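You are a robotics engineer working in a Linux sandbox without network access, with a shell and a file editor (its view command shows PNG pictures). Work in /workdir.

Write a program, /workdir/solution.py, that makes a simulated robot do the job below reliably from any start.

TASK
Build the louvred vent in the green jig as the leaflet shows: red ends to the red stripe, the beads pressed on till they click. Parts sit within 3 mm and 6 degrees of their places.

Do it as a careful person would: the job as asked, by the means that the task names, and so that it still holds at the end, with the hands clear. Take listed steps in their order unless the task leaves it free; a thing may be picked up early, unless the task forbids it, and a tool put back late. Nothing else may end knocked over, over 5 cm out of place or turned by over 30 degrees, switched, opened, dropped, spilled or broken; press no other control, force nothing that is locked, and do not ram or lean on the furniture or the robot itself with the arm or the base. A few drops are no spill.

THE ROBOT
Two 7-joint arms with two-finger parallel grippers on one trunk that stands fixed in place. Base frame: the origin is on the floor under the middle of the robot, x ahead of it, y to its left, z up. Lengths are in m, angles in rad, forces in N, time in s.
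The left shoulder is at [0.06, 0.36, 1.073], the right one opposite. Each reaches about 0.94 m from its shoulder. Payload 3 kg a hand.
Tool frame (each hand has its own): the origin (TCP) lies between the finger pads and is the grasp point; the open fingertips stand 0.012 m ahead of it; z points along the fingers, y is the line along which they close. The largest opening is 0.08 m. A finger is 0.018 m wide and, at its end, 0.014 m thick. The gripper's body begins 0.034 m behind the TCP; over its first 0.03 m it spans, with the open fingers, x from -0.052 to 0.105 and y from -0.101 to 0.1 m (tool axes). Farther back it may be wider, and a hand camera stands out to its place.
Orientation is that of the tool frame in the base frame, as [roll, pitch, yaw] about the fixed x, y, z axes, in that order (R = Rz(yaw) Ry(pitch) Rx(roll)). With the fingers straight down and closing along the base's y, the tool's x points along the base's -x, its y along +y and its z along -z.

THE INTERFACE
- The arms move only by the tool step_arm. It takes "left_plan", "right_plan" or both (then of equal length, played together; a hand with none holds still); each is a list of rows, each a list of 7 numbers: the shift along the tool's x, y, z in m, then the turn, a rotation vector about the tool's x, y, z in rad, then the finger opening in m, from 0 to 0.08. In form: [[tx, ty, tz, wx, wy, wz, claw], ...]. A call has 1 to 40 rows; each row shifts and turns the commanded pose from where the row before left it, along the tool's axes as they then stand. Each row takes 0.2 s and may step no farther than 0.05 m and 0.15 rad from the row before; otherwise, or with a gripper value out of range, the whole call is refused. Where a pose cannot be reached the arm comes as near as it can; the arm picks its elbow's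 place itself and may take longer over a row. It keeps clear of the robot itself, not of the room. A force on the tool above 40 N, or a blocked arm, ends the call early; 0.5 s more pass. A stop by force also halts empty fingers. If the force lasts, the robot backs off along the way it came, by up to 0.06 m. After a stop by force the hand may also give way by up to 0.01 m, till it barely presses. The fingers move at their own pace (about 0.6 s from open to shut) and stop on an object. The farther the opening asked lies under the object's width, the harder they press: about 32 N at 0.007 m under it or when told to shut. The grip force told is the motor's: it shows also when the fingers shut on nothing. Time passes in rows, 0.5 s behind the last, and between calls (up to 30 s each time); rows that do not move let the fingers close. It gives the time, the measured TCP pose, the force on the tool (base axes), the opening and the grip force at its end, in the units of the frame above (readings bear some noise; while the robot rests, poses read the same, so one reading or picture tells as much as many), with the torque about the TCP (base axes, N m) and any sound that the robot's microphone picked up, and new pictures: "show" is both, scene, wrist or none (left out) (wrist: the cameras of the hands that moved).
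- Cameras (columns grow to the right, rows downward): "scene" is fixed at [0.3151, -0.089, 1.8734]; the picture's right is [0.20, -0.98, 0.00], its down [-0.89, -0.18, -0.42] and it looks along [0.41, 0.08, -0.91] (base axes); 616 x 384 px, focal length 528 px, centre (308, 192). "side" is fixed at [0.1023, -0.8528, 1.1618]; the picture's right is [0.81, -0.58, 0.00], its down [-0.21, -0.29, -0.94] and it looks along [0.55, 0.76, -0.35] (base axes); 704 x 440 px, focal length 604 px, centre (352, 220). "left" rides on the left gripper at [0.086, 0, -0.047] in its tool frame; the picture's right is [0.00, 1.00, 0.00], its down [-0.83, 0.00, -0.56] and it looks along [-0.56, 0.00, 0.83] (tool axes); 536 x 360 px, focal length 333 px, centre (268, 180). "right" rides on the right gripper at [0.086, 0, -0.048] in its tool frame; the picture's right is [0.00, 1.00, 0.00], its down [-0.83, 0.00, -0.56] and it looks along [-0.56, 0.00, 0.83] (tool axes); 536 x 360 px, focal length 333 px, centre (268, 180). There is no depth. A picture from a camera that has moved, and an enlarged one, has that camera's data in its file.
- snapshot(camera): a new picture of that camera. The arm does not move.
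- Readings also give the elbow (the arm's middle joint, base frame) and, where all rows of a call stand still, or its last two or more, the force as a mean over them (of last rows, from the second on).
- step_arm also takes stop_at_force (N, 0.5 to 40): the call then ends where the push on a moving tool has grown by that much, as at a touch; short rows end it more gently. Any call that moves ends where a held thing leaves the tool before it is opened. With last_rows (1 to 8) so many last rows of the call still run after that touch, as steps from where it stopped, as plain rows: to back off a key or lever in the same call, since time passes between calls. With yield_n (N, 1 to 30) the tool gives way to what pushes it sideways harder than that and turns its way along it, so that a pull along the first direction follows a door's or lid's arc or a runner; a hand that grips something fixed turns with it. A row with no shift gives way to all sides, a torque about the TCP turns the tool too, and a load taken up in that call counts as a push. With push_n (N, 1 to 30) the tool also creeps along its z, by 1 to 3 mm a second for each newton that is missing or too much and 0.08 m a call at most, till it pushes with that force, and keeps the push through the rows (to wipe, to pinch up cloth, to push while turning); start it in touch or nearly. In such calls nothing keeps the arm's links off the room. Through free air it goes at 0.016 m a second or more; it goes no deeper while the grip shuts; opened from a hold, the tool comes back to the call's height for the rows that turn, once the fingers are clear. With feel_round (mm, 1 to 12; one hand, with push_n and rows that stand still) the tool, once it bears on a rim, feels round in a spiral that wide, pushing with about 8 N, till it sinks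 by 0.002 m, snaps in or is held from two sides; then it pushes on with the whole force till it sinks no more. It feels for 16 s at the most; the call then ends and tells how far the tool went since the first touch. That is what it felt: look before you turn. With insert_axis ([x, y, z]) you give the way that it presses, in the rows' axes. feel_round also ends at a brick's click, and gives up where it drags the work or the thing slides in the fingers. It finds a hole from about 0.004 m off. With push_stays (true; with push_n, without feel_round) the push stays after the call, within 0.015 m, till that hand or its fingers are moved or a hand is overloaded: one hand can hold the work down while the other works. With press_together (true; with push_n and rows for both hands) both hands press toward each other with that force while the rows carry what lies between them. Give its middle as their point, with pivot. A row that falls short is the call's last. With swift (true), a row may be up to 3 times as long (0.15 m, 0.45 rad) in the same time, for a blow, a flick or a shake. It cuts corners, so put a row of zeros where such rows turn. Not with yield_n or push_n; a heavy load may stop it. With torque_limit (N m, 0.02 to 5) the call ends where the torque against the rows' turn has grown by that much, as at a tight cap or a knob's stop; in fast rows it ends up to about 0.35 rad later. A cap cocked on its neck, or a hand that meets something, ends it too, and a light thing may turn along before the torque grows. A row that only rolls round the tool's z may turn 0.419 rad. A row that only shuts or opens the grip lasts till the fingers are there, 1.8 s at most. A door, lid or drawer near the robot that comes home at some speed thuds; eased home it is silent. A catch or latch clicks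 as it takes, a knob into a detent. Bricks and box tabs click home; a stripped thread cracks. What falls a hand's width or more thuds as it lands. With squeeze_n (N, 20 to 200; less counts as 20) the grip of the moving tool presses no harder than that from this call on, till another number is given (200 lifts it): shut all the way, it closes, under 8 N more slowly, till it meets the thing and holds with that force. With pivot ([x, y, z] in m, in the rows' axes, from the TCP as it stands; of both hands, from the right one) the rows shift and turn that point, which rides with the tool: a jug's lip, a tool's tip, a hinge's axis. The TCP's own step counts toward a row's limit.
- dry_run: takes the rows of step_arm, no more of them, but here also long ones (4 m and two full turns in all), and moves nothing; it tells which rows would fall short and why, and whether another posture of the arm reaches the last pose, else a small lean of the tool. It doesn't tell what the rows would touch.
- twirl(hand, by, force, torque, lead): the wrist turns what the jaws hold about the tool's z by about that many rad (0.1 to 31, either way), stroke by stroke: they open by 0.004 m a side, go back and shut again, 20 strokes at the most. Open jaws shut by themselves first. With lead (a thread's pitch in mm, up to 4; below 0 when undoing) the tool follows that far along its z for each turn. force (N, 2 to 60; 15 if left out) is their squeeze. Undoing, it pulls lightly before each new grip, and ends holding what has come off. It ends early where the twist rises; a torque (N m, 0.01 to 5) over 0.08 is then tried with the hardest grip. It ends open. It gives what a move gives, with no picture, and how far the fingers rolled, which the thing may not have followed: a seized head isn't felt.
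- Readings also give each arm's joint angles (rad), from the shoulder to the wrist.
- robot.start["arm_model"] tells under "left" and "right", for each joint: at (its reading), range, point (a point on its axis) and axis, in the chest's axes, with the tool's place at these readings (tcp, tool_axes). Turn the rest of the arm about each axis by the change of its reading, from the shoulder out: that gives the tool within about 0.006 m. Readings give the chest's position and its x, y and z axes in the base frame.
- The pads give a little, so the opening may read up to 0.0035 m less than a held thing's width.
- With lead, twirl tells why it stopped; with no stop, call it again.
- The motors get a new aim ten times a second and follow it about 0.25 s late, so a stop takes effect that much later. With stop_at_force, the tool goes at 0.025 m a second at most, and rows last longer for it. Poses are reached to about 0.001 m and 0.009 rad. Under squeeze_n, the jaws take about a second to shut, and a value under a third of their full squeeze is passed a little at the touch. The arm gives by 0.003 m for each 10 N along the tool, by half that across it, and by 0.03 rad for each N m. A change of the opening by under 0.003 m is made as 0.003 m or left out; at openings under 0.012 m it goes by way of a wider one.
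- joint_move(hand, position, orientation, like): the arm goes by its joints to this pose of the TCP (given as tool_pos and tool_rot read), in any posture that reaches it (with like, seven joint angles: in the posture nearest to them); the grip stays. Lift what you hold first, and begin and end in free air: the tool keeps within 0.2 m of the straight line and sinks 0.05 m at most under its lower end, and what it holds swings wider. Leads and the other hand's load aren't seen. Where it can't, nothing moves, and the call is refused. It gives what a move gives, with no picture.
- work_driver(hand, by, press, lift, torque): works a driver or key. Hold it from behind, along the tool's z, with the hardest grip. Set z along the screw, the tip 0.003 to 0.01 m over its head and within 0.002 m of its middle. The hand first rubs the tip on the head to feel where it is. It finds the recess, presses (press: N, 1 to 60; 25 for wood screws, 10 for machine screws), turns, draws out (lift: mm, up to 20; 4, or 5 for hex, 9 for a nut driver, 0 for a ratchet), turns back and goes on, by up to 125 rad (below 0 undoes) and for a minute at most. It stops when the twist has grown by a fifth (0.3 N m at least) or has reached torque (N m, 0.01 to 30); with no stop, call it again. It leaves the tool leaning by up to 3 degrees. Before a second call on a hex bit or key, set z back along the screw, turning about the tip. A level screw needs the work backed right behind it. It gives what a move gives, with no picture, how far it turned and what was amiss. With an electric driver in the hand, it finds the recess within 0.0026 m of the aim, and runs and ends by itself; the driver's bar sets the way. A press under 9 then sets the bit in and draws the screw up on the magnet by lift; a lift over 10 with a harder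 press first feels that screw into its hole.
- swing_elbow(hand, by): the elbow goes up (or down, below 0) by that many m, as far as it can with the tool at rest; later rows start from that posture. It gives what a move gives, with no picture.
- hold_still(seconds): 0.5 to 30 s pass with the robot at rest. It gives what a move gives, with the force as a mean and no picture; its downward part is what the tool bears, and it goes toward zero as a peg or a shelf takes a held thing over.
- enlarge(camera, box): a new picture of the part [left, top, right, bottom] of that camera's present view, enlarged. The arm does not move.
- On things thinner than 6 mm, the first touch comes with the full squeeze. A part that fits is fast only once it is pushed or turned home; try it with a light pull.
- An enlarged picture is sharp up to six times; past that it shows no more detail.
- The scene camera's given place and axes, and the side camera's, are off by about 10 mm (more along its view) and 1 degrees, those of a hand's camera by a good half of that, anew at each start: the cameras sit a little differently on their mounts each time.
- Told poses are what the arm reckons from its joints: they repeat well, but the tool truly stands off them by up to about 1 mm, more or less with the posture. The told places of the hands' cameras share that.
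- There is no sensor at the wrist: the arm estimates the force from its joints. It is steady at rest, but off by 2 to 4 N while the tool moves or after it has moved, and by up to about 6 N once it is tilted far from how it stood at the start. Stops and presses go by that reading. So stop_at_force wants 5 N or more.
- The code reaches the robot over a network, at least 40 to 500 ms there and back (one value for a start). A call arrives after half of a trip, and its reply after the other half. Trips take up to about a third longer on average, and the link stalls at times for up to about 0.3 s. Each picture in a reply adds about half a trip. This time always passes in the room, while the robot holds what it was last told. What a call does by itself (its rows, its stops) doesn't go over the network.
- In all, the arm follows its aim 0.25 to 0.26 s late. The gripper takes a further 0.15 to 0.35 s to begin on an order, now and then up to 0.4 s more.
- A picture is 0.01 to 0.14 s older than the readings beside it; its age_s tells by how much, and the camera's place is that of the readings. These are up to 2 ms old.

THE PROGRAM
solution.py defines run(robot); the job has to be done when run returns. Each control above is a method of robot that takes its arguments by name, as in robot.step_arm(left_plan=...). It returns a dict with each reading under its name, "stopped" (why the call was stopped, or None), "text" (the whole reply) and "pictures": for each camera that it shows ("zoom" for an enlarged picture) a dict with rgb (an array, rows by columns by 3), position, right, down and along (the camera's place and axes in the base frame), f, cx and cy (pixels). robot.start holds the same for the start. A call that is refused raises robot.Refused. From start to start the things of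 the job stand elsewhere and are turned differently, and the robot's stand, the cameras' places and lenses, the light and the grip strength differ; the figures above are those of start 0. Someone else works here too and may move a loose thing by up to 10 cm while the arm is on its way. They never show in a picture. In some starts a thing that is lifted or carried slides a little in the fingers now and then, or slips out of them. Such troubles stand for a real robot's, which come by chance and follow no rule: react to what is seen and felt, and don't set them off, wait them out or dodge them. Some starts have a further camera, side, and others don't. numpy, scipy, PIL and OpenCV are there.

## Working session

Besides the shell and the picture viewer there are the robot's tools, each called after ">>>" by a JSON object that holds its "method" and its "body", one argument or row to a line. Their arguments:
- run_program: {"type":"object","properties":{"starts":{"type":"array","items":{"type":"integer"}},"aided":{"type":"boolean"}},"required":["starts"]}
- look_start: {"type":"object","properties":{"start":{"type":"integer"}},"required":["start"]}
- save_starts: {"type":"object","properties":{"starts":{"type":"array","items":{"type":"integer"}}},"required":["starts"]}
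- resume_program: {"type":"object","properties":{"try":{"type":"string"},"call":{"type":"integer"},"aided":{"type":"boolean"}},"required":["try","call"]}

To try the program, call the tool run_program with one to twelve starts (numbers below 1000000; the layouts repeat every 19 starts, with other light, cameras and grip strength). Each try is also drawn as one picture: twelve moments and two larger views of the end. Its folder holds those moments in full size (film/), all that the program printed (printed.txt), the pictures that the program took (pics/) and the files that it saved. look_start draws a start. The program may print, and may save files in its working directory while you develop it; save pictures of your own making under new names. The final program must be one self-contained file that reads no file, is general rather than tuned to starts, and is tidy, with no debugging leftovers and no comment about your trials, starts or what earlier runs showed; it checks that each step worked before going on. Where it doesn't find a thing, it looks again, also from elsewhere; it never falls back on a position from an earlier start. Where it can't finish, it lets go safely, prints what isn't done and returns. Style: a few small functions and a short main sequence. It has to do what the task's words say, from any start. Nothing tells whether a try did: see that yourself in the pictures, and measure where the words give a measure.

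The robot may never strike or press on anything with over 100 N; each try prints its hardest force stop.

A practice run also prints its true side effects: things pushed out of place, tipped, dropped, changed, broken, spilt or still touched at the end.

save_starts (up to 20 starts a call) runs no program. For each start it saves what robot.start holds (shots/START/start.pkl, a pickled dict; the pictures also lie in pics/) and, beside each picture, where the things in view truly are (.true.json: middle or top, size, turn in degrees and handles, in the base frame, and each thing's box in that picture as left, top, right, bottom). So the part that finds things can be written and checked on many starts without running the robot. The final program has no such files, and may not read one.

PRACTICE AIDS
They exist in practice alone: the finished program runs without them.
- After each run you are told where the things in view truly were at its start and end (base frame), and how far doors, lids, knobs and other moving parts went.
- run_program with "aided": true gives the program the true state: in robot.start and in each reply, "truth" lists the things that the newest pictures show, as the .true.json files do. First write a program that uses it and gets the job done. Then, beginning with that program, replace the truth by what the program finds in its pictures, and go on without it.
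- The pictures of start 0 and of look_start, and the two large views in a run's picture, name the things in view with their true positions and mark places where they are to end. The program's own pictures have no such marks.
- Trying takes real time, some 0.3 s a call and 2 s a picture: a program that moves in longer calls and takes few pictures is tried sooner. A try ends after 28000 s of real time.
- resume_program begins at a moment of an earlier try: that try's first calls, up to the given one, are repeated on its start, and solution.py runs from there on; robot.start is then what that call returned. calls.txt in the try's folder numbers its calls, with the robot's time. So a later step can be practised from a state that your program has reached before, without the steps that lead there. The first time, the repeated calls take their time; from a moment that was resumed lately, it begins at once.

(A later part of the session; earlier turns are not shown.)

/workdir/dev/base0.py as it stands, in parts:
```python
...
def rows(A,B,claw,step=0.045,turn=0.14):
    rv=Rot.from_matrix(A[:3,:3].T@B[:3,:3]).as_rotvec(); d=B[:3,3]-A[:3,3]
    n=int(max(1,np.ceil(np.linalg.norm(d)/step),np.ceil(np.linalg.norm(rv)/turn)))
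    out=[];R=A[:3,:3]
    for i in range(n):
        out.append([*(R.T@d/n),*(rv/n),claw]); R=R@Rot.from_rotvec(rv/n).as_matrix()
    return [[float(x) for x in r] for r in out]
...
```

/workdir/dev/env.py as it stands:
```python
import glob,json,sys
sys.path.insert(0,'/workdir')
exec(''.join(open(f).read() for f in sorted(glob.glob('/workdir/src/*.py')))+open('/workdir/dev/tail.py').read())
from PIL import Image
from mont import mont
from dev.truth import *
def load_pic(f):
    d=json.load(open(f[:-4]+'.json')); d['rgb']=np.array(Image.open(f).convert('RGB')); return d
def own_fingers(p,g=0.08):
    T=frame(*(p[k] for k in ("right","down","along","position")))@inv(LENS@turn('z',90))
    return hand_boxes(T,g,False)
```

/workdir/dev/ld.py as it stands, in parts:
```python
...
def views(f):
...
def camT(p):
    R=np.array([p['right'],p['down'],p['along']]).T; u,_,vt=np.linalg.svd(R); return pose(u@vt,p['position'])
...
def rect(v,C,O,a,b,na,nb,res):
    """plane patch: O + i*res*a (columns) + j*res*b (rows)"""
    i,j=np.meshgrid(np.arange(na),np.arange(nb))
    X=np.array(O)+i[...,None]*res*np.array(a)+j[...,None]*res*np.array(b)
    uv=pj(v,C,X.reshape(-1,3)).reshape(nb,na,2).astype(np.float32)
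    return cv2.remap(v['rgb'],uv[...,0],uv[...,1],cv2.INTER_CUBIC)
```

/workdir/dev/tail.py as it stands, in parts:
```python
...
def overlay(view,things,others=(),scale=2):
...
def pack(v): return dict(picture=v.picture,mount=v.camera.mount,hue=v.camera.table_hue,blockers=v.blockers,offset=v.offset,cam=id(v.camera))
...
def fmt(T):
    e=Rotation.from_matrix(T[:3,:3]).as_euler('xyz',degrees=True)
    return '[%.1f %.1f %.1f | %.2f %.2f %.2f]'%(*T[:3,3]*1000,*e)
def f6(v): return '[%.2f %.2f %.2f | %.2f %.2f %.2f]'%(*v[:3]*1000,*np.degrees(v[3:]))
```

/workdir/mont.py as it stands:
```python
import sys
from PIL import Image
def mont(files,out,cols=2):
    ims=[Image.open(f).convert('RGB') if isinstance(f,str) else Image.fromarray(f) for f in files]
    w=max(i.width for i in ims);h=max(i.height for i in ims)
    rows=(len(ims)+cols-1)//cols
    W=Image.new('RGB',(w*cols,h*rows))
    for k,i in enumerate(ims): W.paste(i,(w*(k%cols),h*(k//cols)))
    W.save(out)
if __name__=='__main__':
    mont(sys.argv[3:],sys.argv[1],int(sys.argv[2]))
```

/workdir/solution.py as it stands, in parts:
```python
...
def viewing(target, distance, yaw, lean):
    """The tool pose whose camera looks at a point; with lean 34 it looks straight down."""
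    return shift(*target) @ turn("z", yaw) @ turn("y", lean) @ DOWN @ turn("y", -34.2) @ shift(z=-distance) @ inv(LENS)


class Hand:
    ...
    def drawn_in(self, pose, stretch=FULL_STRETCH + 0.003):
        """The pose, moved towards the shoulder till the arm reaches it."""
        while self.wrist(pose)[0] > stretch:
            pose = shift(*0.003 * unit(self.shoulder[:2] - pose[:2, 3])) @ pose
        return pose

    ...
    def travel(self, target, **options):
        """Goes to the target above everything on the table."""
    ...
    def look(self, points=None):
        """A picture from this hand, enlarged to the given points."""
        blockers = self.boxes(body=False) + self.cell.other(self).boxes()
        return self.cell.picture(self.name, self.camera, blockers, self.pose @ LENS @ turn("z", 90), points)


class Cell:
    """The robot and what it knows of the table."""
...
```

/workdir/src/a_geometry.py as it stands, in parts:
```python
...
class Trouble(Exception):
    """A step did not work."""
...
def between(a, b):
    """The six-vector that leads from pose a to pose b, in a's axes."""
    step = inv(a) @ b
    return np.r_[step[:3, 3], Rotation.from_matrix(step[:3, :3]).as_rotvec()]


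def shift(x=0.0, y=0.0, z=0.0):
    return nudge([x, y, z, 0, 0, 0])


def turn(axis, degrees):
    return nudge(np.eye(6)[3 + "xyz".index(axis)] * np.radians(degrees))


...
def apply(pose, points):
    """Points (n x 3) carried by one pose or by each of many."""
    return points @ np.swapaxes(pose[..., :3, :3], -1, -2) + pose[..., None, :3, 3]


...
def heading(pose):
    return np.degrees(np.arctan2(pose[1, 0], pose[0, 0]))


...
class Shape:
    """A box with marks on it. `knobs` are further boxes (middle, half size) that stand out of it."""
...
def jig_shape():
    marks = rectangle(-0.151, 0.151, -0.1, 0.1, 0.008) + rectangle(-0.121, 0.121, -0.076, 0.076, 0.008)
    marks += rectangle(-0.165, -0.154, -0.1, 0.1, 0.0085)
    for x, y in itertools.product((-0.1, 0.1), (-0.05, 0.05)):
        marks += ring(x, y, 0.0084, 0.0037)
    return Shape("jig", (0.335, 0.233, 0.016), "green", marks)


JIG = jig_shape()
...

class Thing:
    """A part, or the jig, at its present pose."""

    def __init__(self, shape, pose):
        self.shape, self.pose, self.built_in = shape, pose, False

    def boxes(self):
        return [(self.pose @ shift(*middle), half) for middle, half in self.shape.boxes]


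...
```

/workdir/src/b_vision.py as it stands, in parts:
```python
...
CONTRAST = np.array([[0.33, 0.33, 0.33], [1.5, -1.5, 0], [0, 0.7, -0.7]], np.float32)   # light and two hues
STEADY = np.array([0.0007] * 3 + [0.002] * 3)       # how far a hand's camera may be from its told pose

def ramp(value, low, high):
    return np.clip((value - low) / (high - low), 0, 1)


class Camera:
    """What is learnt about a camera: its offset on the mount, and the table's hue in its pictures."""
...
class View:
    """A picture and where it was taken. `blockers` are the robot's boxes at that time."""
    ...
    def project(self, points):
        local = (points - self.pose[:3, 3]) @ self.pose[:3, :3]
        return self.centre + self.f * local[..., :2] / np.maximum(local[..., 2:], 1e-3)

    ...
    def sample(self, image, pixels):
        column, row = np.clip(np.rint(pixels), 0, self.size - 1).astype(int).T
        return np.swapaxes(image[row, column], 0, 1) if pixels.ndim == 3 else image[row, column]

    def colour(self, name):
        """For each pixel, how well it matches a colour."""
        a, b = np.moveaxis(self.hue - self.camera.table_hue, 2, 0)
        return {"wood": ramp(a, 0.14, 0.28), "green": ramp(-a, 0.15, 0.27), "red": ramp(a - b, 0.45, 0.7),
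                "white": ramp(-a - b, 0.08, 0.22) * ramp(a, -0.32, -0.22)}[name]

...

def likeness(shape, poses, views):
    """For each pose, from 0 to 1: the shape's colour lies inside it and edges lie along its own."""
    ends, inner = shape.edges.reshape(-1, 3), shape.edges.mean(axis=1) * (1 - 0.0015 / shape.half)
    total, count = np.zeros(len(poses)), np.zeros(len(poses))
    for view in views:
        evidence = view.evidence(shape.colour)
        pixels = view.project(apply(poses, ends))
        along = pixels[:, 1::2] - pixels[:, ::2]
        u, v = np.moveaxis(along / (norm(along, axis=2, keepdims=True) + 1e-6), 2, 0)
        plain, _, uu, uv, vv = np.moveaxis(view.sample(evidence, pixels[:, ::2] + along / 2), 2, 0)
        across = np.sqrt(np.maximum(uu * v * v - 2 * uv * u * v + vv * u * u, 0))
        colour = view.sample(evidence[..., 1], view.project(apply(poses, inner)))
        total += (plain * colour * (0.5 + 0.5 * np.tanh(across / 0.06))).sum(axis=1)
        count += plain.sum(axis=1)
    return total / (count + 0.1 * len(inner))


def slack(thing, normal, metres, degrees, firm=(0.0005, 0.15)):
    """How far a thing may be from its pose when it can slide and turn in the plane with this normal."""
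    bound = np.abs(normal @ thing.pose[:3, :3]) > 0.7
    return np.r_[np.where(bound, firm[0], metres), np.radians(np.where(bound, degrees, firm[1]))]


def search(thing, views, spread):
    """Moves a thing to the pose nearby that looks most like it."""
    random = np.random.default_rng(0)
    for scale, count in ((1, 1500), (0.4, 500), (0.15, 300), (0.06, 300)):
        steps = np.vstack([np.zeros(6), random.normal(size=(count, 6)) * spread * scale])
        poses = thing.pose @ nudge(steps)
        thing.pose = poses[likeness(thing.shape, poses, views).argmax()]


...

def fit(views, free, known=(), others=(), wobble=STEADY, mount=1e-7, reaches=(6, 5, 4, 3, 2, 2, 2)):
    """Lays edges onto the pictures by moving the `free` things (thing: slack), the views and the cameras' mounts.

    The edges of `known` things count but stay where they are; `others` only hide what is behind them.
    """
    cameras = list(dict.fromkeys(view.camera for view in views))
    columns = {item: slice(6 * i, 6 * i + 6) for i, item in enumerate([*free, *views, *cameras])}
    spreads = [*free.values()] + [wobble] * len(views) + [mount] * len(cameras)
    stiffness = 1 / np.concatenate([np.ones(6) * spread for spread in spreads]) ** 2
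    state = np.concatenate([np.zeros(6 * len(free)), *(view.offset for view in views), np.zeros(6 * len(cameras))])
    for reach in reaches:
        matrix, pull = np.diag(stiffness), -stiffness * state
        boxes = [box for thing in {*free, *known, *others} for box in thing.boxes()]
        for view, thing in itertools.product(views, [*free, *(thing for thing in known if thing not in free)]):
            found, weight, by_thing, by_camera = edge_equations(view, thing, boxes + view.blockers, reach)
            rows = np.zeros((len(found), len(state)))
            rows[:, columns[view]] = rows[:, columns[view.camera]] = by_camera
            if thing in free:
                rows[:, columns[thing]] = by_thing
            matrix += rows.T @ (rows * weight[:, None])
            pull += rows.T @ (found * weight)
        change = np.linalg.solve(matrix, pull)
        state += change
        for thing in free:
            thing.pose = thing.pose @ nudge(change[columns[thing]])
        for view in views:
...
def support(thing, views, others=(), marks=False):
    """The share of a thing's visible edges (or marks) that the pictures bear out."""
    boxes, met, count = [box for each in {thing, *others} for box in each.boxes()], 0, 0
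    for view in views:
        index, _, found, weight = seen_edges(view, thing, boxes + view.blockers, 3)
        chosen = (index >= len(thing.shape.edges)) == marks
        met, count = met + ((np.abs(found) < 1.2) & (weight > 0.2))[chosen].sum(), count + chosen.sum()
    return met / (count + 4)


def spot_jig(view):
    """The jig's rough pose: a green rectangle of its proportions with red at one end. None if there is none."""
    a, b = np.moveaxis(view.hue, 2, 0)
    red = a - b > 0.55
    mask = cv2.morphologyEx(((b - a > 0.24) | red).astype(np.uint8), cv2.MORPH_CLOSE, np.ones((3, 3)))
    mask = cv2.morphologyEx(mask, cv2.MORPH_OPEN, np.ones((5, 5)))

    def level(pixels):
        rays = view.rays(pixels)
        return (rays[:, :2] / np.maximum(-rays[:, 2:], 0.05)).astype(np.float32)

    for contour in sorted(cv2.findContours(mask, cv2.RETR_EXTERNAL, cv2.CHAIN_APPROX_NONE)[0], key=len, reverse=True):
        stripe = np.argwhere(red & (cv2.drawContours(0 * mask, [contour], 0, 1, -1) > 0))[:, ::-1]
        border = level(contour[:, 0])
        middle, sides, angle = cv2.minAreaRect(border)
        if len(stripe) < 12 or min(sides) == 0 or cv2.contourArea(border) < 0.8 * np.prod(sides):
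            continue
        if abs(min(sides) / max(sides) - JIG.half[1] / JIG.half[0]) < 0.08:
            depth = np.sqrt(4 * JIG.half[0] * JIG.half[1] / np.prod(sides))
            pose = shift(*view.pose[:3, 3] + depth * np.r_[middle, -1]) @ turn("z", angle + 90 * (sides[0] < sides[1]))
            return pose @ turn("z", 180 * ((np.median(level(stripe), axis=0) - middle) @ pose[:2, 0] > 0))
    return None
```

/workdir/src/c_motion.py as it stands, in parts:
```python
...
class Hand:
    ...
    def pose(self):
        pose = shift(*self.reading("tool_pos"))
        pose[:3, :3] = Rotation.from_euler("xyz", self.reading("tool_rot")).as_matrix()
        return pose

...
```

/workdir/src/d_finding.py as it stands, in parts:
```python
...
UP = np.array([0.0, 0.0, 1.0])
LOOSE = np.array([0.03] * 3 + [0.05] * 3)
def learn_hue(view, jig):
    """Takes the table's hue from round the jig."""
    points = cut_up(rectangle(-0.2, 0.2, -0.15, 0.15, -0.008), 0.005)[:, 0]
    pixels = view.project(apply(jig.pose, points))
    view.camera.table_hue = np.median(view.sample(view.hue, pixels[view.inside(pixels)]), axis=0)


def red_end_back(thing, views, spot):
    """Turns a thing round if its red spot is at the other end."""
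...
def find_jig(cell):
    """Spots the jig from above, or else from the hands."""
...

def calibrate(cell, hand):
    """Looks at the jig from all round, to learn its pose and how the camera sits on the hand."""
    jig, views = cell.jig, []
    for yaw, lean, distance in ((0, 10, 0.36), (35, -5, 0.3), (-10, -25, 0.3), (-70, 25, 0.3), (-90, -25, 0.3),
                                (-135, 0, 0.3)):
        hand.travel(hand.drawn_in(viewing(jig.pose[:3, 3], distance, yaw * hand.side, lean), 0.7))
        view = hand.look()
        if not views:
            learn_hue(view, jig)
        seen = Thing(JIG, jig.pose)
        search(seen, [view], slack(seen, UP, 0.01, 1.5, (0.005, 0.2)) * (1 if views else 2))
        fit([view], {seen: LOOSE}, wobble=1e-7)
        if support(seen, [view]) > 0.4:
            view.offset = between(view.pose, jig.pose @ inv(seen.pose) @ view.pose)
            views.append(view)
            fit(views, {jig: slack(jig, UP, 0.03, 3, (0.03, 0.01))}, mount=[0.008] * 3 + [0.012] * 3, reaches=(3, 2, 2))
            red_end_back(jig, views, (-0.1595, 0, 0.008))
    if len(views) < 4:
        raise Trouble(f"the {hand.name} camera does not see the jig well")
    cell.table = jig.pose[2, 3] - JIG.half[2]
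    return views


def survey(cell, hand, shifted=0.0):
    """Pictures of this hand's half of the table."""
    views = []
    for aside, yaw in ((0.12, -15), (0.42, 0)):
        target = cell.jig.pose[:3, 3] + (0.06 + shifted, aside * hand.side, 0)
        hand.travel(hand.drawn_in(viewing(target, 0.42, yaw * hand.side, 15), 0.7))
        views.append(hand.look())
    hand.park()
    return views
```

View /workdir/pics/a.png

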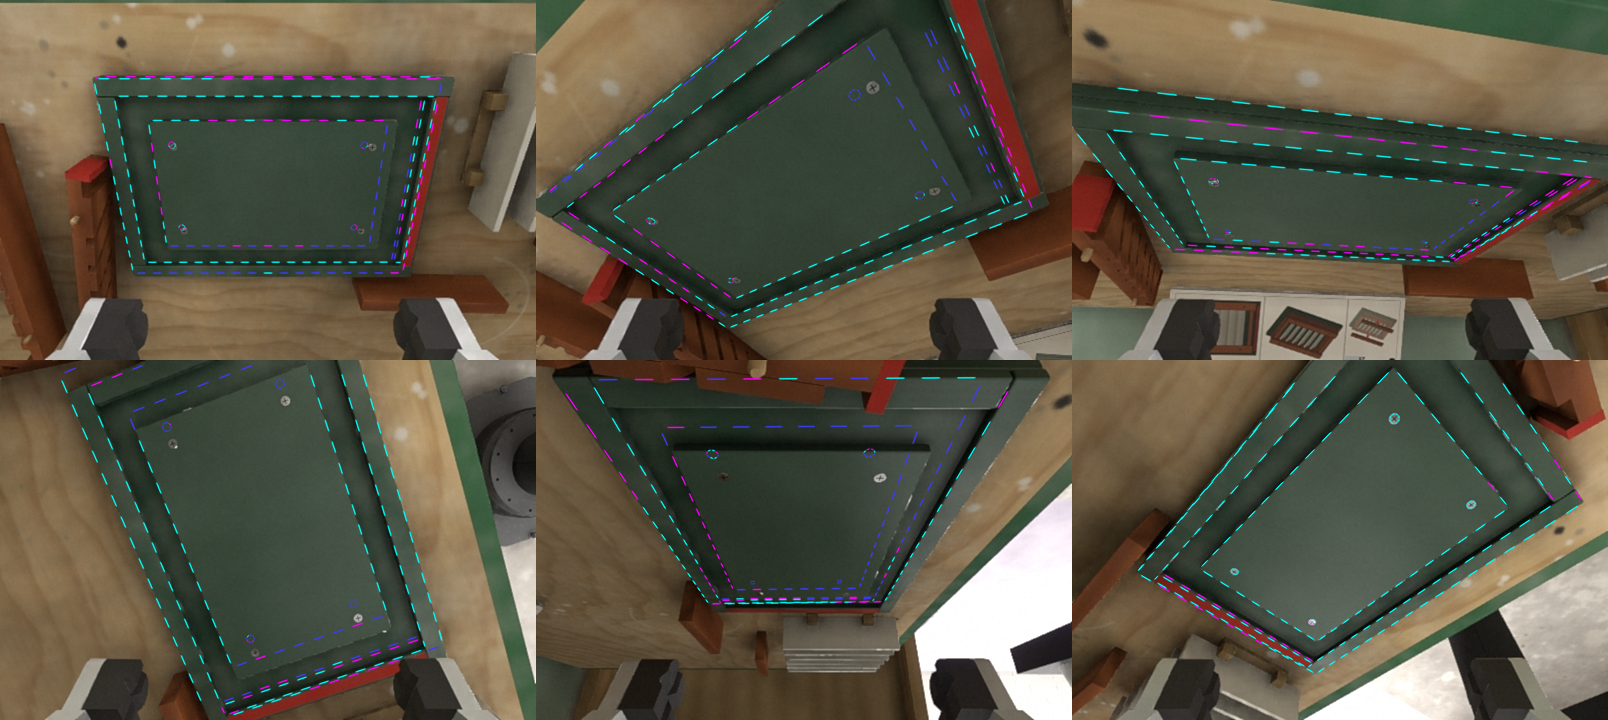

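```bash
cd /workdir; python3 - <<'E'
s=open('src/b_vision.py').read()
old=s[s.index('def likeness'):s.index('def slack')]
new='''def likeness(shape, poses, views):
    """For each pose, from 0 to 1: the shape's colour fills it and ends at its edges, which are sharp."""
    ends, inner = shape.edges.reshape(-1, 3), shape.edges.mean(axis=1) * (1 - 0.0015 / shape.half)
    total, count = np.zeros(len(poses)), np.zeros(len(poses))
    for view in views:
        evidence = view.evidence(shape.colour)
        pixels = view.project(apply(poses, ends))
        middle, along = (pixels[:, 1::2] + pixels[:, ::2]) / 2, pixels[:, 1::2] - pixels[:, ::2]
        normal = along[..., ::-1] * (1, -1) / (norm(along, axis=2, keepdims=True) + 1e-6)
        (u, v), (plain, _, uu, uv, vv) = np.moveaxis(normal, 2, 0), np.moveaxis(view.sample(evidence, middle), 2, 0)
        sharp = np.tanh(np.sqrt(np.abs(uu * u * u + 2 * uv * u * v + vv * v * v)) / 0.06)
        within, one, two = (view.sample(evidence[..., 1], at)
                            for at in (view.project(apply(poses, inner)), middle + 4 * normal, middle - 4 * normal))
        total += (plain * (within * (0.4 + 0.3 * sharp) + 0.3 * np.abs(one - two))).sum(axis=1)
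        count += plain.sum(axis=1)
    return total / (count + 0.1 * len(inner))


'''
s=s.replace(old,new)
s=s.replace('''        return {"wood": ramp(a, 0.14, 0.28), "green": ramp(-a, 0.15, 0.27), "red": ramp(a - b, 0.45, 0.7),
''','''        red = ramp(a - b, 0.3, 0.55)
        return {"wood": ramp(a, 0.14, 0.28), "red": red, "green and red": ramp(-a, 0.15, 0.27) + red,
''')
s=s.replace("*(view.offset for view in views), np.zeros(6 * len(cameras))])","*(view.offset for view in views), *(c.mount for c in cameras)])")
s=s.replace("mount=1e-7, reaches","mount=None, reaches").replace("cameras = list(dict.fromkeys(view.camera for view in views))","cameras = [] if mount is None else [views[0].camera]")
s=s.replace("""            rows[:, columns[view]] = rows[:, columns[view.camera]] = by_camera
""","""            for item in [view, *cameras]:
                rows[:, columns[item]] = by_camera
""")
s=s.replace("for scale, count in ((1, 1500), (0.4, 500), (0.15, 300), (0.06, 300)):","for scale, count in ((1, 1500), (0.5, 500), (0.3, 300), (0.2, 300), (0.1, 300), (0.05, 300)):")
s=s.replace("(np.abs(found) < 1.2)","(np.abs(found) < 1)")
open('src/b_vision.py','w').write(s)
s=open('src/a_geometry.py').read()
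s=s.replace('"green", marks','"green and red", marks')
open('src/a_geometry.py','w').write(s)
E
cat > t.py <<'E'
exec(open('dev/env.py').read())
ims=[]
for run,j0 in (('007_start2',(.704,-.178,.7266)),('007_start0',(.68,.0377,.76))):
  jig=Thing(JIG,shift(*j0)@turn('z',-89.4))
  for h in ('left','right'):
    fs=sorted(glob.glob(f'runs/{run}/pics/*_{h}.png'))[1:7]
    cam=Camera(); views=[]
    for f in fs:
        p=load_pic(f); view=View(p,cam,own_fingers(p))
        if not views: learn_hue(view,jig)
        seen=Thing(JIG,jig.pose)
        search(seen,[view],slack(seen,UP,0.008,1,(0.006,0.2))*(1 if views else 2.5)); a=fmt(seen.pose)
        fit([view],{seen:LOOSE},wobble=1e-7); print(a,fmt(seen.pose),'%.2f %.2f'%(support(seen,[view]),support(seen,[view],marks=True)),end=' ')
        if run=='007_start2' and h=='right': ims.append(overlay(view,[seen],scale=1))
        view.offset = between(view.pose, jig.pose @ inv(seen.pose) @ view.pose)
        views.append(view)
        fit(views, {jig: slack(jig, UP, 0.03, 3, (0.03, 0.01))}, mount=[0.008] * 3 + [0.012] * 3, reaches=(3, 2, 2))
        print(fmt(jig.pose)[:20])
    print(h,fmt(jig.pose),f6(cam.mount)); 
    for v in views: print('    ',f6(v.offset))
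mont(ims,'pics/a.png',3)
E
python3 t.py
```

```text
[716.6 -151.5 720.9 | -1.06 -0.24 -89.60] [715.4 -151.2 724.8 | -0.03 0.11 -89.85] 0.75 0.85 [714.7 -153.6 725.0 
[718.6 -149.0 725.3 | 0.25 0.10 -90.24] [717.7 -148.9 726.8 | 0.01 0.05 -89.85] 0.88 0.84 [709.5 -147.5 727.5 
[714.5 -146.9 726.4 | 0.14 -0.21 -89.93] [712.9 -148.8 728.2 | 0.01 -0.09 -89.80] 0.78 0.82 [709.9 -149.8 732.4 
[710.4 -151.1 731.3 | -0.34 -0.19 -89.78] [709.4 -149.8 732.8 | -0.28 -0.25 -89.92] 0.75 0.79 [710.0 -149.7 732.5 
[710.5 -152.9 730.8 | -0.18 0.18 -89.62] [709.2 -150.6 732.1 | -0.09 -0.04 -89.80] 0.92 0.84 [709.6 -149.8 732.7 
[710.5 -150.6 730.9 | -0.41 0.22 -89.82] [709.1 -149.5 732.6 | 0.18 0.04 -89.83] 0.90 0.90 [709.4 -149.7 732.5 
left [709.4 -149.7 732.5 | -0.00 -0.00 -89.91] [2.63 -2.31 -9.72 | 0.00 -0.14 0.01]
     [-0.15 -0.04 0.18 | -0.01 -0.01 0.00]
     [0.11 -0.16 0.32 | 0.02 -0.02 -0.01]
     [0.09 -0.03 -0.05 | 0.01 0.02 -0.01]
     [-0.29 0.03 -0.08 | -0.01 0.00 0.00]
     [-0.05 0.28 -0.35 | 0.03 0.02 0.00]
     [0.31 -0.10 -0.10 | -0.05 -0.02 0.02]
[716.5 -149.2 720.7 | 0.37 0.55 -89.81] [715.9 -148.3 724.4 | -0.12 0.07 -89.87] 0.80 0.92 [716.1 -148.7 725.3 
[716.3 -153.0 726.9 | 0.17 0.19 -89.61] [716.0 -153.6 727.1 | -0.17 0.06 -89.85] 0.88 0.87 [708.9 -151.2 726.8 
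[714.0 -152.5 725.3 | 0.08 0.30 -89.88] [711.3 -151.5 727.1 | 0.18 0.11 -89.99] 0.92 0.83 [710.0 -150.1 729.5 
[709.9 -148.9 728.5 | 0.26 0.23 -90.11] [709.7 -149.6 729.4 | 0.07 0.06 -89.92] 0.77 0.94 [709.7 -150.1 729.5 
[710.8 -167.3 726.9 | -0.08 -0.22 -89.76] [709.4 -169.9 730.2 | 0.44 0.13 -89.91] 0.67 0.59 [713.9 -156.7 718.0 
[711.0 -144.3 714.8 | -0.10 0.16 -89.62] [710.9 -143.2 717.0 | 0.24 0.16 -90.13] 0.80 0.86 [711.2 -153.4 718.3 
right [711.2 -153.4 718.3 | 0.00 0.00 -89.96] [-2.91 -10.07 3.17 | -0.09 -0.05 0.08]
     [-1.00 1.70 0.47 | -0.14 -0.13 -0.03]
     [0.19 0.73 0.33 | -0.14 -0.01 0.00]
     [-0.81 -3.00 -3.83 | 0.10 -0.11 -0.06]
     [-0.51 0.80 0.18 | -0.06 -0.04 -0.02]
     [0.14 2.41 6.27 | 0.03 0.04 0.06]
     [1.96 -2.71 -3.40 | 0.20 0.26 0.05]
[635.4 29.8 755.3 | 0.33 -0.35 -90.57] [635.8 32.0 755.5 | -2.23 -2.21 -90.58] 0.20 0.22 [648.7 38.1 756.4 | 
[633.5 41.9 762.2 | -0.16 0.21 -89.60] [633.5 41.2 766.8 | -0.53 -0.31 -90.15] 0.31 0.38 [630.6 17.8 754.6 | 
[622.9 39.2 740.3 | 0.05 0.49 -90.52] [620.8 38.6 743.0 | -0.67 0.51 -90.13] 0.27 0.17 [644.7 29.1 733.0 | 
[631.6 51.7 716.8 | 0.15 -0.07 -89.71] [635.5 48.7 721.0 | -0.18 1.71 -90.39] 0.44 0.26 [646.3 39.7 742.7 | 
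[653.1 43.8 742.6 | -0.10 0.20 -92.21] [651.6 46.1 744.0 | -0.14 0.13 -91.70] 0.60 0.28 [649.0 41.5 742.6 | 
[641.3 49.1 736.9 | 0.29 -0.12 -90.91] [641.9 48.5 736.7 | -0.42 -1.43 -89.59] 0.60 0.27 [648.7 44.3 744.3 | 
left [648.7 44.3 744.3 | -0.00 -0.00 -89.53] [-5.27 7.07 13.57 | -0.57 1.06 -0.70]
     [3.28 -1.29 -0.15 | 0.18 0.62 0.14]
     [-1.99 1.02 2.70 | -0.15 -0.39 0.08]
     [-0.19 -1.69 0.43 | 0.17 -0.13 0.14]
     [-2.35 1.00 -1.67 | -0.14 -0.28 -0.07]
     [-0.82 0.06 0.04 | -0.07 -0.16 -0.08]
     [2.04 0.97 -1.24 | -0.01 0.38 -0.23]
[630.1 55.4 721.8 | 0.24 -0.21 -90.35] [630.1 56.1 725.5 | -2.21 -1.13 -90.78] 0.28 0.26 [638.7 57.8 728.7 | 
[636.8 45.6 723.9 | -0.21 0.24 -90.12] [637.4 45.7 726.5 | 0.85 0.24 -90.21] 0.35 0.19 [626.4 49.7 723.7 | 
[615.4 54.2 724.8 | 0.03 0.20 -91.19] [612.3 52.4 727.2 | -1.39 0.05 -91.36] 0.44 0.32 [618.3 42.9 709.0 | 
[634.2 35.3 712.2 | -0.01 -0.19 -90.54] [638.4 33.9 716.8 | -3.96 0.07 -90.18] 0.36 0.22 [629.5 46.1 710.1 | 
[648.2 58.6 716.4 | -0.66 0.01 -89.46] [646.5 58.0 716.7 | -0.54 0.17 -89.82] 0.57 0.45 [628.4 53.8 719.5 | 
[636.8 48.3 719.6 | -0.39 -0.08 -89.50] [637.3 46.9 719.3 | -0.67 -0.01 -89.38] 0.47 0.45 [630.4 53.5 721.7 | 
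right [630.4 53.5 721.7 | -0.00 -0.00 -89.04] [-1.45 -0.88 2.46 | -0.14 0.54 -1.29]
     [-1.44 -0.70 -1.46 | 0.08 -0.20 -0.01]
     [1.87 -0.58 -3.38 | 0.12 0.34 0.09]
     [-1.17 2.05 4.53 | -0.08 -0.25 -0.14]
     [-1.51 0.47 0.86 | -0.09 -0.25 -0.02]
     [2.58 -3.86 -1.95 | 0.28 0.42 0.06]
     [-0.34 2.61 1.43 | -0.31 -0.04 -0.02]
```

```bash
cd /workdir; cat > t.py <<'E'
from dev.ld import *
V=views('runs/005_start0/log2.pkl')
x=np.load('dev/D0.npy'); D=dT(x)
v=V[6]; 
M=pose(np.array([[0,-0.827,-0.562],[1,0,0],[0,-0.562,0.827]]),(0.086,0,-0.0464))
Ms=[np.linalg.inv(u['T'])@camT(u) for u in V]; print(np.mean([m[:3,3] for m in Ms],0))
C=M@D
res=0.00005
ims=[]
for v in (V[6],V[9]):
  for sgn in (1,-1):
    im=rect(v,C,(0.009,sgn*0.034,0.016),(0,sgn,0),(0,0,-1),520,520,res)
    for k in range(0,520,40):
        cv2.line(im,(k,0),(k,8),(0,0,255)); cv2.putText(im,f'{34+k/20:.0f}',(k,20),0,.4,(0,0,255))
        cv2.line(im,(0,k),(8,k),(0,0,255)); cv2.putText(im,f'{16-k/20:.0f}',(10,k+4),0,.4,(0,0,255))
    ims.append(im)
mont(ims[:2],'pics/a.png',2)
E
python3 t.py
```

```text
[ 0.0861  0.0001 -0.0464]
```

View /workdir/pics/a.png

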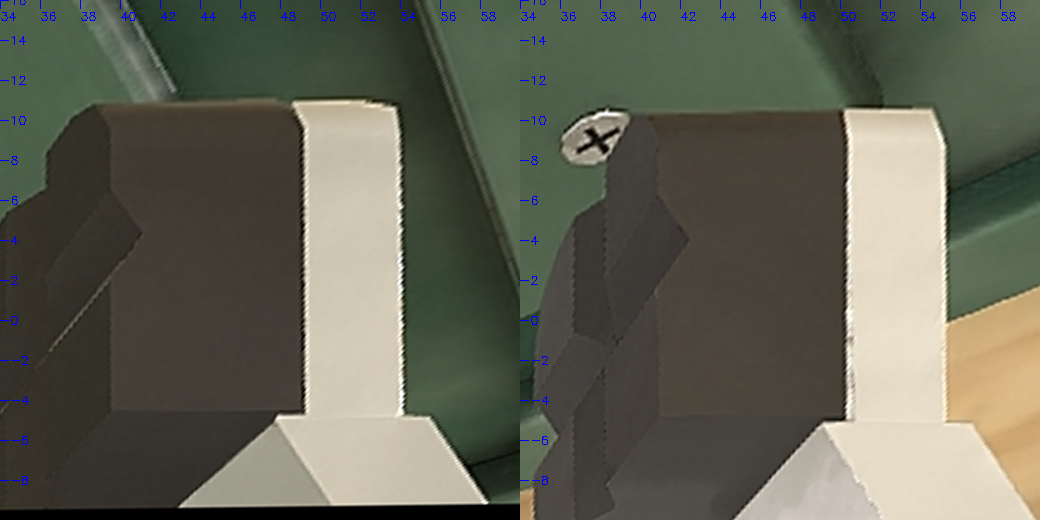

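```bash
cd /workdir; python3 - <<'E'
s=open('src/b_vision.py').read()
s=s.replace("*(view.offset for view in views), *(c.mount for c in cameras)])","*(view.offset for view in views), np.zeros(6 * len(cameras))])")
s=s.replace('''def spot_jig(view):''','''def locate(thing, views, spread, others=()):
    """Fits a thing where it is expected and where a search leads, and keeps the better. Returns the support."""
    expected, results = thing.pose, []
    for wide in (False, True):
        thing.pose = expected
        if wide:
            search(thing, views, spread)
        fit(views, {thing: spread}, others=others, wobble=FIXED)
        results.append((support(thing, views, others), thing.pose))
        if results[0][0] > 0.75 and likeness(thing.shape, thing.pose[None], views)[0] > 0.55:
            break
    score, thing.pose = max(results, key=lambda result: result[0])
    return score


def spot_jig(view):''')
s=s.replace("STEADY = np","FIXED = 1e-7\nSTEADY = np")
open('src/b_vision.py','w').write(s)
s=open('src/a_geometry.py').read()
s=s.replace('''

class Thing:''','''FINGERTIPS = Shape("fingertips", (0, 0, 0), "white", [
    line for y in (-0.0522, 0.0522) for line in (
        *(((0.009, y + s, z), (0.009, y + s, z + 0.004)) for s in (-0.0025, 0.0025) for z in (-0.004, 0, 0.004)),
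        *(((0.009, y + s, 0.0106), (0.009, y + s + 0.002, 0.0106)) for s in (-0.002, 0)))])


class Thing:''')
open('src/a_geometry.py','w').write(s)
s=open('src/d_finding.py').read()
old=s[s.index('def calibrate'):s.index('def survey')]
new='''def calibrate(cell, hand):
    """Looks at the jig from all round, to learn its pose and how the camera sits on the hand."""
    jig, views = cell.jig, []
    for yaw, lean, distance in ((0, 15, 0.4), (25, 0, 0.33), (-10, -15, 0.3), (-70, 25, 0.33), (-130, 10, 0.33),
                                (-90, -10, 0.3)):
        hand.travel(hand.drawn_in(viewing(jig.pose[:3, 3], distance, yaw * hand.side, lean), 0.7))
        view = hand.look()
        seen = Thing(JIG, jig.pose)
        if not views:
            spotted = spot_jig(view)
            seen.pose = jig.pose if spotted is None else spotted @ shift(z=-0.008)
            learn_hue(view, seen)
        locate(seen, [view], slack(seen, UP, 0.005, 0.7, (0.004, 0.4)) * (2 if len(views) < 2 else 1))
        if support(seen, [view], marks=True) < 0.6:
            continue
        if views:
            seen.pose = seen.pose @ turn("z", 180 * (seen.pose[:3, 0] @ jig.pose[:3, 0] < 0))
        else:
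            red_end_back(seen, [view], (-0.1595, 0, 0.008))
            jig.pose = shift(*seen.pose[:3, 3]) @ turn("z", heading(seen.pose))
        view.offset = between(view.pose, jig.pose @ inv(seen.pose) @ view.pose)
        views.append(view)
        fit(views, {jig: slack(jig, UP, 0.03, 3, (0.03, 1e-4))}, mount=[0.006] * 3 + [0.01] * 3, reaches=(3, 2, 2))
    if len(views) < 4:
        raise Trouble(f"the {hand.name} camera does not see the jig well")
    print(' bundle', fmt(jig.pose), f6(hand.camera.mount)) #DEV
    view.blockers, view.offset, tips = [], np.zeros(6), Thing(FINGERTIPS, hand.pose)
    fit([view], {tips: [FIXED] * 3 + [0.004] * 3}, wobble=FIXED, mount=[0.004] * 3 + [FIXED] * 3, reaches=(9, 6, 4, 3, 2))
    print(' tips', f6(hand.camera.mount), support(tips, [view], marks=True)) #DEV
    cell.table = jig.pose[2, 3] - JIG.half[2]
    return views, view, hand.pose


'''
s=s.replace(old,new)
open('src/d_finding.py','w').write(s)
E
cat src/[a-d]*.py dev/tail.py > solution.py; cat >> solution.py <<'E'
def run(robot):
    cell=Cell(robot); out={}
    find_jig(cell); print('jig',fmt(cell.jig.pose))
    for hand in cell.hands:
        V,v,T=calibrate(cell,hand); print(hand.name,len(V),hand.camera.table_hue.round(2))
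        S=survey(cell,hand)
        out[hand.name]=dict(cal=[pack(v) for v in V],sur=[pack(v) for v in S],jig=cell.jig.pose,tip=pack(v),T=T)
    pickle.dump(out,open('survey.pkl','wb'))
E
```

```text
(no output)
```

>>> {"method": "run_program", "body": {
  "starts": [0,2,3]
}}

```text
start 0: the program ran to its end; ended at 73 s after 40 calls; force stops 0; side effects: none; picture: runs/008_start0/film.png
truly, at the start (base frame, m): near stile middle [0.811, -0.19, 0.751], turned -170.0 degrees; far stile middle [0.755, -0.275, 0.751], turned 1.0 degrees; end rail middle [0.906, 0.091, 0.747], turned 36.0 degrees; end rail middle [0.81, 0.398, 0.747], turned -30.0 degrees; louvre slat middle [0.655, 0.455, 0.751], turned -90.0 degrees; louvre slat middle [0.655, 0.419, 0.751], turned -90.0 degrees; louvre slat middle [0.655, 0.383, 0.751], turned -90.0 degrees; louvre slat middle [0.655, 0.347, 0.751], turned -90.0 degrees; louvre slat middle [0.655, 0.311, 0.751], turned -90.0 degrees; louvre slat middle [0.655, 0.275, 0.751], turned -90.0 degrees; face bead middle [0.72, -0.322, 0.728], turned 0.0 degrees; face bead middle [0.788, -0.459, 0.728], turned 36.0 degrees
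truly, at the end (base frame, m): near stile middle [0.811, -0.19, 0.751], turned -170.0 degrees; far stile middle [0.755, -0.275, 0.751], turned 1.0 degrees; end rail middle [0.906, 0.091, 0.747], turned 36.0 degrees; end rail middle [0.81, 0.398, 0.747], turned -30.0 degrees; louvre slat middle [0.655, 0.455, 0.751], turned -90.0 degrees; louvre slat middle [0.655, 0.419, 0.751], turned -90.0 degrees; louvre slat middle [0.655, 0.383, 0.751], turned -90.0 degrees; louvre slat middle [0.655, 0.347, 0.751], turned -90.0 degrees; louvre slat middle [0.655, 0.311, 0.751], turned -90.0 degrees; louvre slat middle [0.655, 0.275, 0.751], turned -90.0 degrees; face bead middle [0.72, -0.322, 0.728], turned 0.0 degrees; face bead middle [0.788, -0.459, 0.728], turned 36.0 degrees
jig [679.5 37.8 761.0 | 0.00 0.00 -89.67]
 bundle [709.5 50.0 733.3 | -0.00 -0.00 -89.97] [1.02 -1.70 -8.00 | 0.32 -0.39 -0.65]
 tips [0.65 -2.99 -7.22 | 0.32 -0.39 -0.65] 0.8
left 5 [0.15 0.31]
 bundle [708.9 49.2 729.8 | -0.00 0.00 -90.22] [-3.80 -2.33 -8.56 | -0.29 -0.23 -0.26]
 tips [-4.18 -2.07 -9.48 | -0.29 -0.23 -0.26] 0.8
right 6 [0.18 0.33]

start 2: the program ran to its end; ended at 75 s after 38 calls; force stops 0; side effects: none; picture: runs/008_start2/film.png
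truly, at the start (base frame, m): near stile middle [0.824, -0.358, 0.751], turned -9.0 degrees; far stile middle [0.79, -0.443, 0.751], turned -2.0 degrees; end rail middle [0.787, 0.251, 0.747], turned -3.0 degrees; end rail middle [0.843, 0.037, 0.747], turned 178.0 degrees; louvre slat middle [0.655, 0.255, 0.751], turned -90.0 degrees; louvre slat middle [0.655, 0.219, 0.751], turned -90.0 degrees; louvre slat middle [0.655, 0.183, 0.751], turned -90.0 degrees; louvre slat middle [0.655, 0.147, 0.751], turned -90.0 degrees; louvre slat middle [0.655, 0.111, 0.751], turned -90.0 degrees; louvre slat middle [0.655, 0.075, 0.751], turned -90.0 degrees; face bead middle [0.73, -0.517, 0.728], turned -9.0 degrees; face bead middle [0.696, -0.648, 0.728], turned 177.0 degrees
truly, at the end (base frame, m): near stile middle [0.824, -0.358, 0.751], turned -9.0 degrees; far stile middle [0.79, -0.443, 0.751], turned -2.0 degrees; end rail middle [0.787, 0.251, 0.747], turned -3.0 degrees; end rail middle [0.843, 0.037, 0.747], turned 178.0 degrees; louvre slat middle [0.655, 0.255, 0.751], turned -90.0 degrees; louvre slat middle [0.655, 0.219, 0.751], turned -90.0 degrees; louvre slat middle [0.655, 0.183, 0.751], turned -90.0 degrees; louvre slat middle [0.655, 0.147, 0.751], turned -90.0 degrees; louvre slat middle [0.655, 0.111, 0.751], turned -90.0 degrees; louvre slat middle [0.655, 0.075, 0.751], turned -90.0 degrees; face bead middle [0.73, -0.517, 0.728], turned -9.0 degrees; face bead middle [0.696, -0.648, 0.728], turned 177.0 degrees
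jig [703.9 -178.0 726.6 | 0.00 0.00 -89.31]
 bundle [709.5 -149.5 732.4 | -0.00 -0.00 -89.93] [2.71 -2.42 -9.50 | 0.02 -0.12 0.05]
 tips [2.31 -3.34 -9.10 | 0.02 -0.12 0.05] 0.8
left 6 [0.29 0.36]
 bundle [709.5 -150.1 729.6 | 0.00 0.00 -89.82] [-1.48 -4.35 -7.36 | -0.05 0.04 -0.05]
 tips [-0.96 -4.03 -9.16 | -0.05 0.04 -0.05] 0.8
right 6 [0.19 0.33]

start 3: the program ran to its end; ended at 83 s after 39 calls; force stops 0; side effects: none; picture: runs/008_start3/film.png
truly, at the start (base frame, m): near stile middle [0.727, -0.265, 0.751], turned -16.0 degrees; far stile middle [0.685, -0.364, 0.751], turned 2.0 degrees; end rail middle [0.694, 0.416, 0.747], turned -103.0 degrees; end rail middle [0.915, 0.201, 0.747], turned -162.0 degrees; louvre slat middle [0.655, 0.355, 0.751], turned -90.0 degrees; louvre slat middle [0.655, 0.319, 0.751], turned -90.0 degrees; louvre slat middle [0.655, 0.283, 0.751], turned -90.0 degrees; louvre slat middle [0.655, 0.247, 0.751], turned -90.0 degrees; louvre slat middle [0.655, 0.211, 0.751], turned -90.0 degrees; louvre slat middle [0.655, 0.175, 0.751], turned -90.0 degrees; face bead middle [0.776, -0.457, 0.728], turned -6.0 degrees; face bead middle [0.742, -0.551, 0.728], turned 9.0 degrees
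truly, at the end (base frame, m): near stile middle [0.727, -0.265, 0.751], turned -16.0 degrees; far stile middle [0.685, -0.364, 0.751], turned 2.0 degrees; end rail middle [0.694, 0.416, 0.747], turned -103.0 degrees; end rail middle [0.915, 0.201, 0.747], turned -162.0 degrees; louvre slat middle [0.655, 0.355, 0.751], turned -90.0 degrees; louvre slat middle [0.655, 0.319, 0.751], turned -90.0 degrees; louvre slat middle [0.655, 0.283, 0.751], turned -90.0 degrees; louvre slat middle [0.655, 0.247, 0.751], turned -90.0 degrees; louvre slat middle [0.655, 0.211, 0.751], turned -90.0 degrees; louvre slat middle [0.655, 0.175, 0.751], turned -90.0 degrees; face bead middle [0.776, -0.457, 0.728], turned -6.0 degrees; face bead middle [0.742, -0.551, 0.728], turned 9.0 degrees
jig [708.2 -33.8 726.3 | 0.00 0.00 -90.14]
 bundle [710.1 -50.4 732.7 | -0.00 -0.00 -89.94] [-0.56 3.74 -4.80 | -0.57 0.19 0.01]
 tips [-0.67 1.95 -4.62 | -0.57 0.19 0.01] 0.7
left 6 [0.16 0.29]
 bundle [709.8 -49.8 730.3 | 0.00 0.00 -89.81] [-0.46 -0.81 -4.49 | 0.06 0.08 -0.22]
 tips [0.21 -0.31 -6.58 | 0.06 0.08 -0.22] 0.8
right 6 [0.16 0.29]
```

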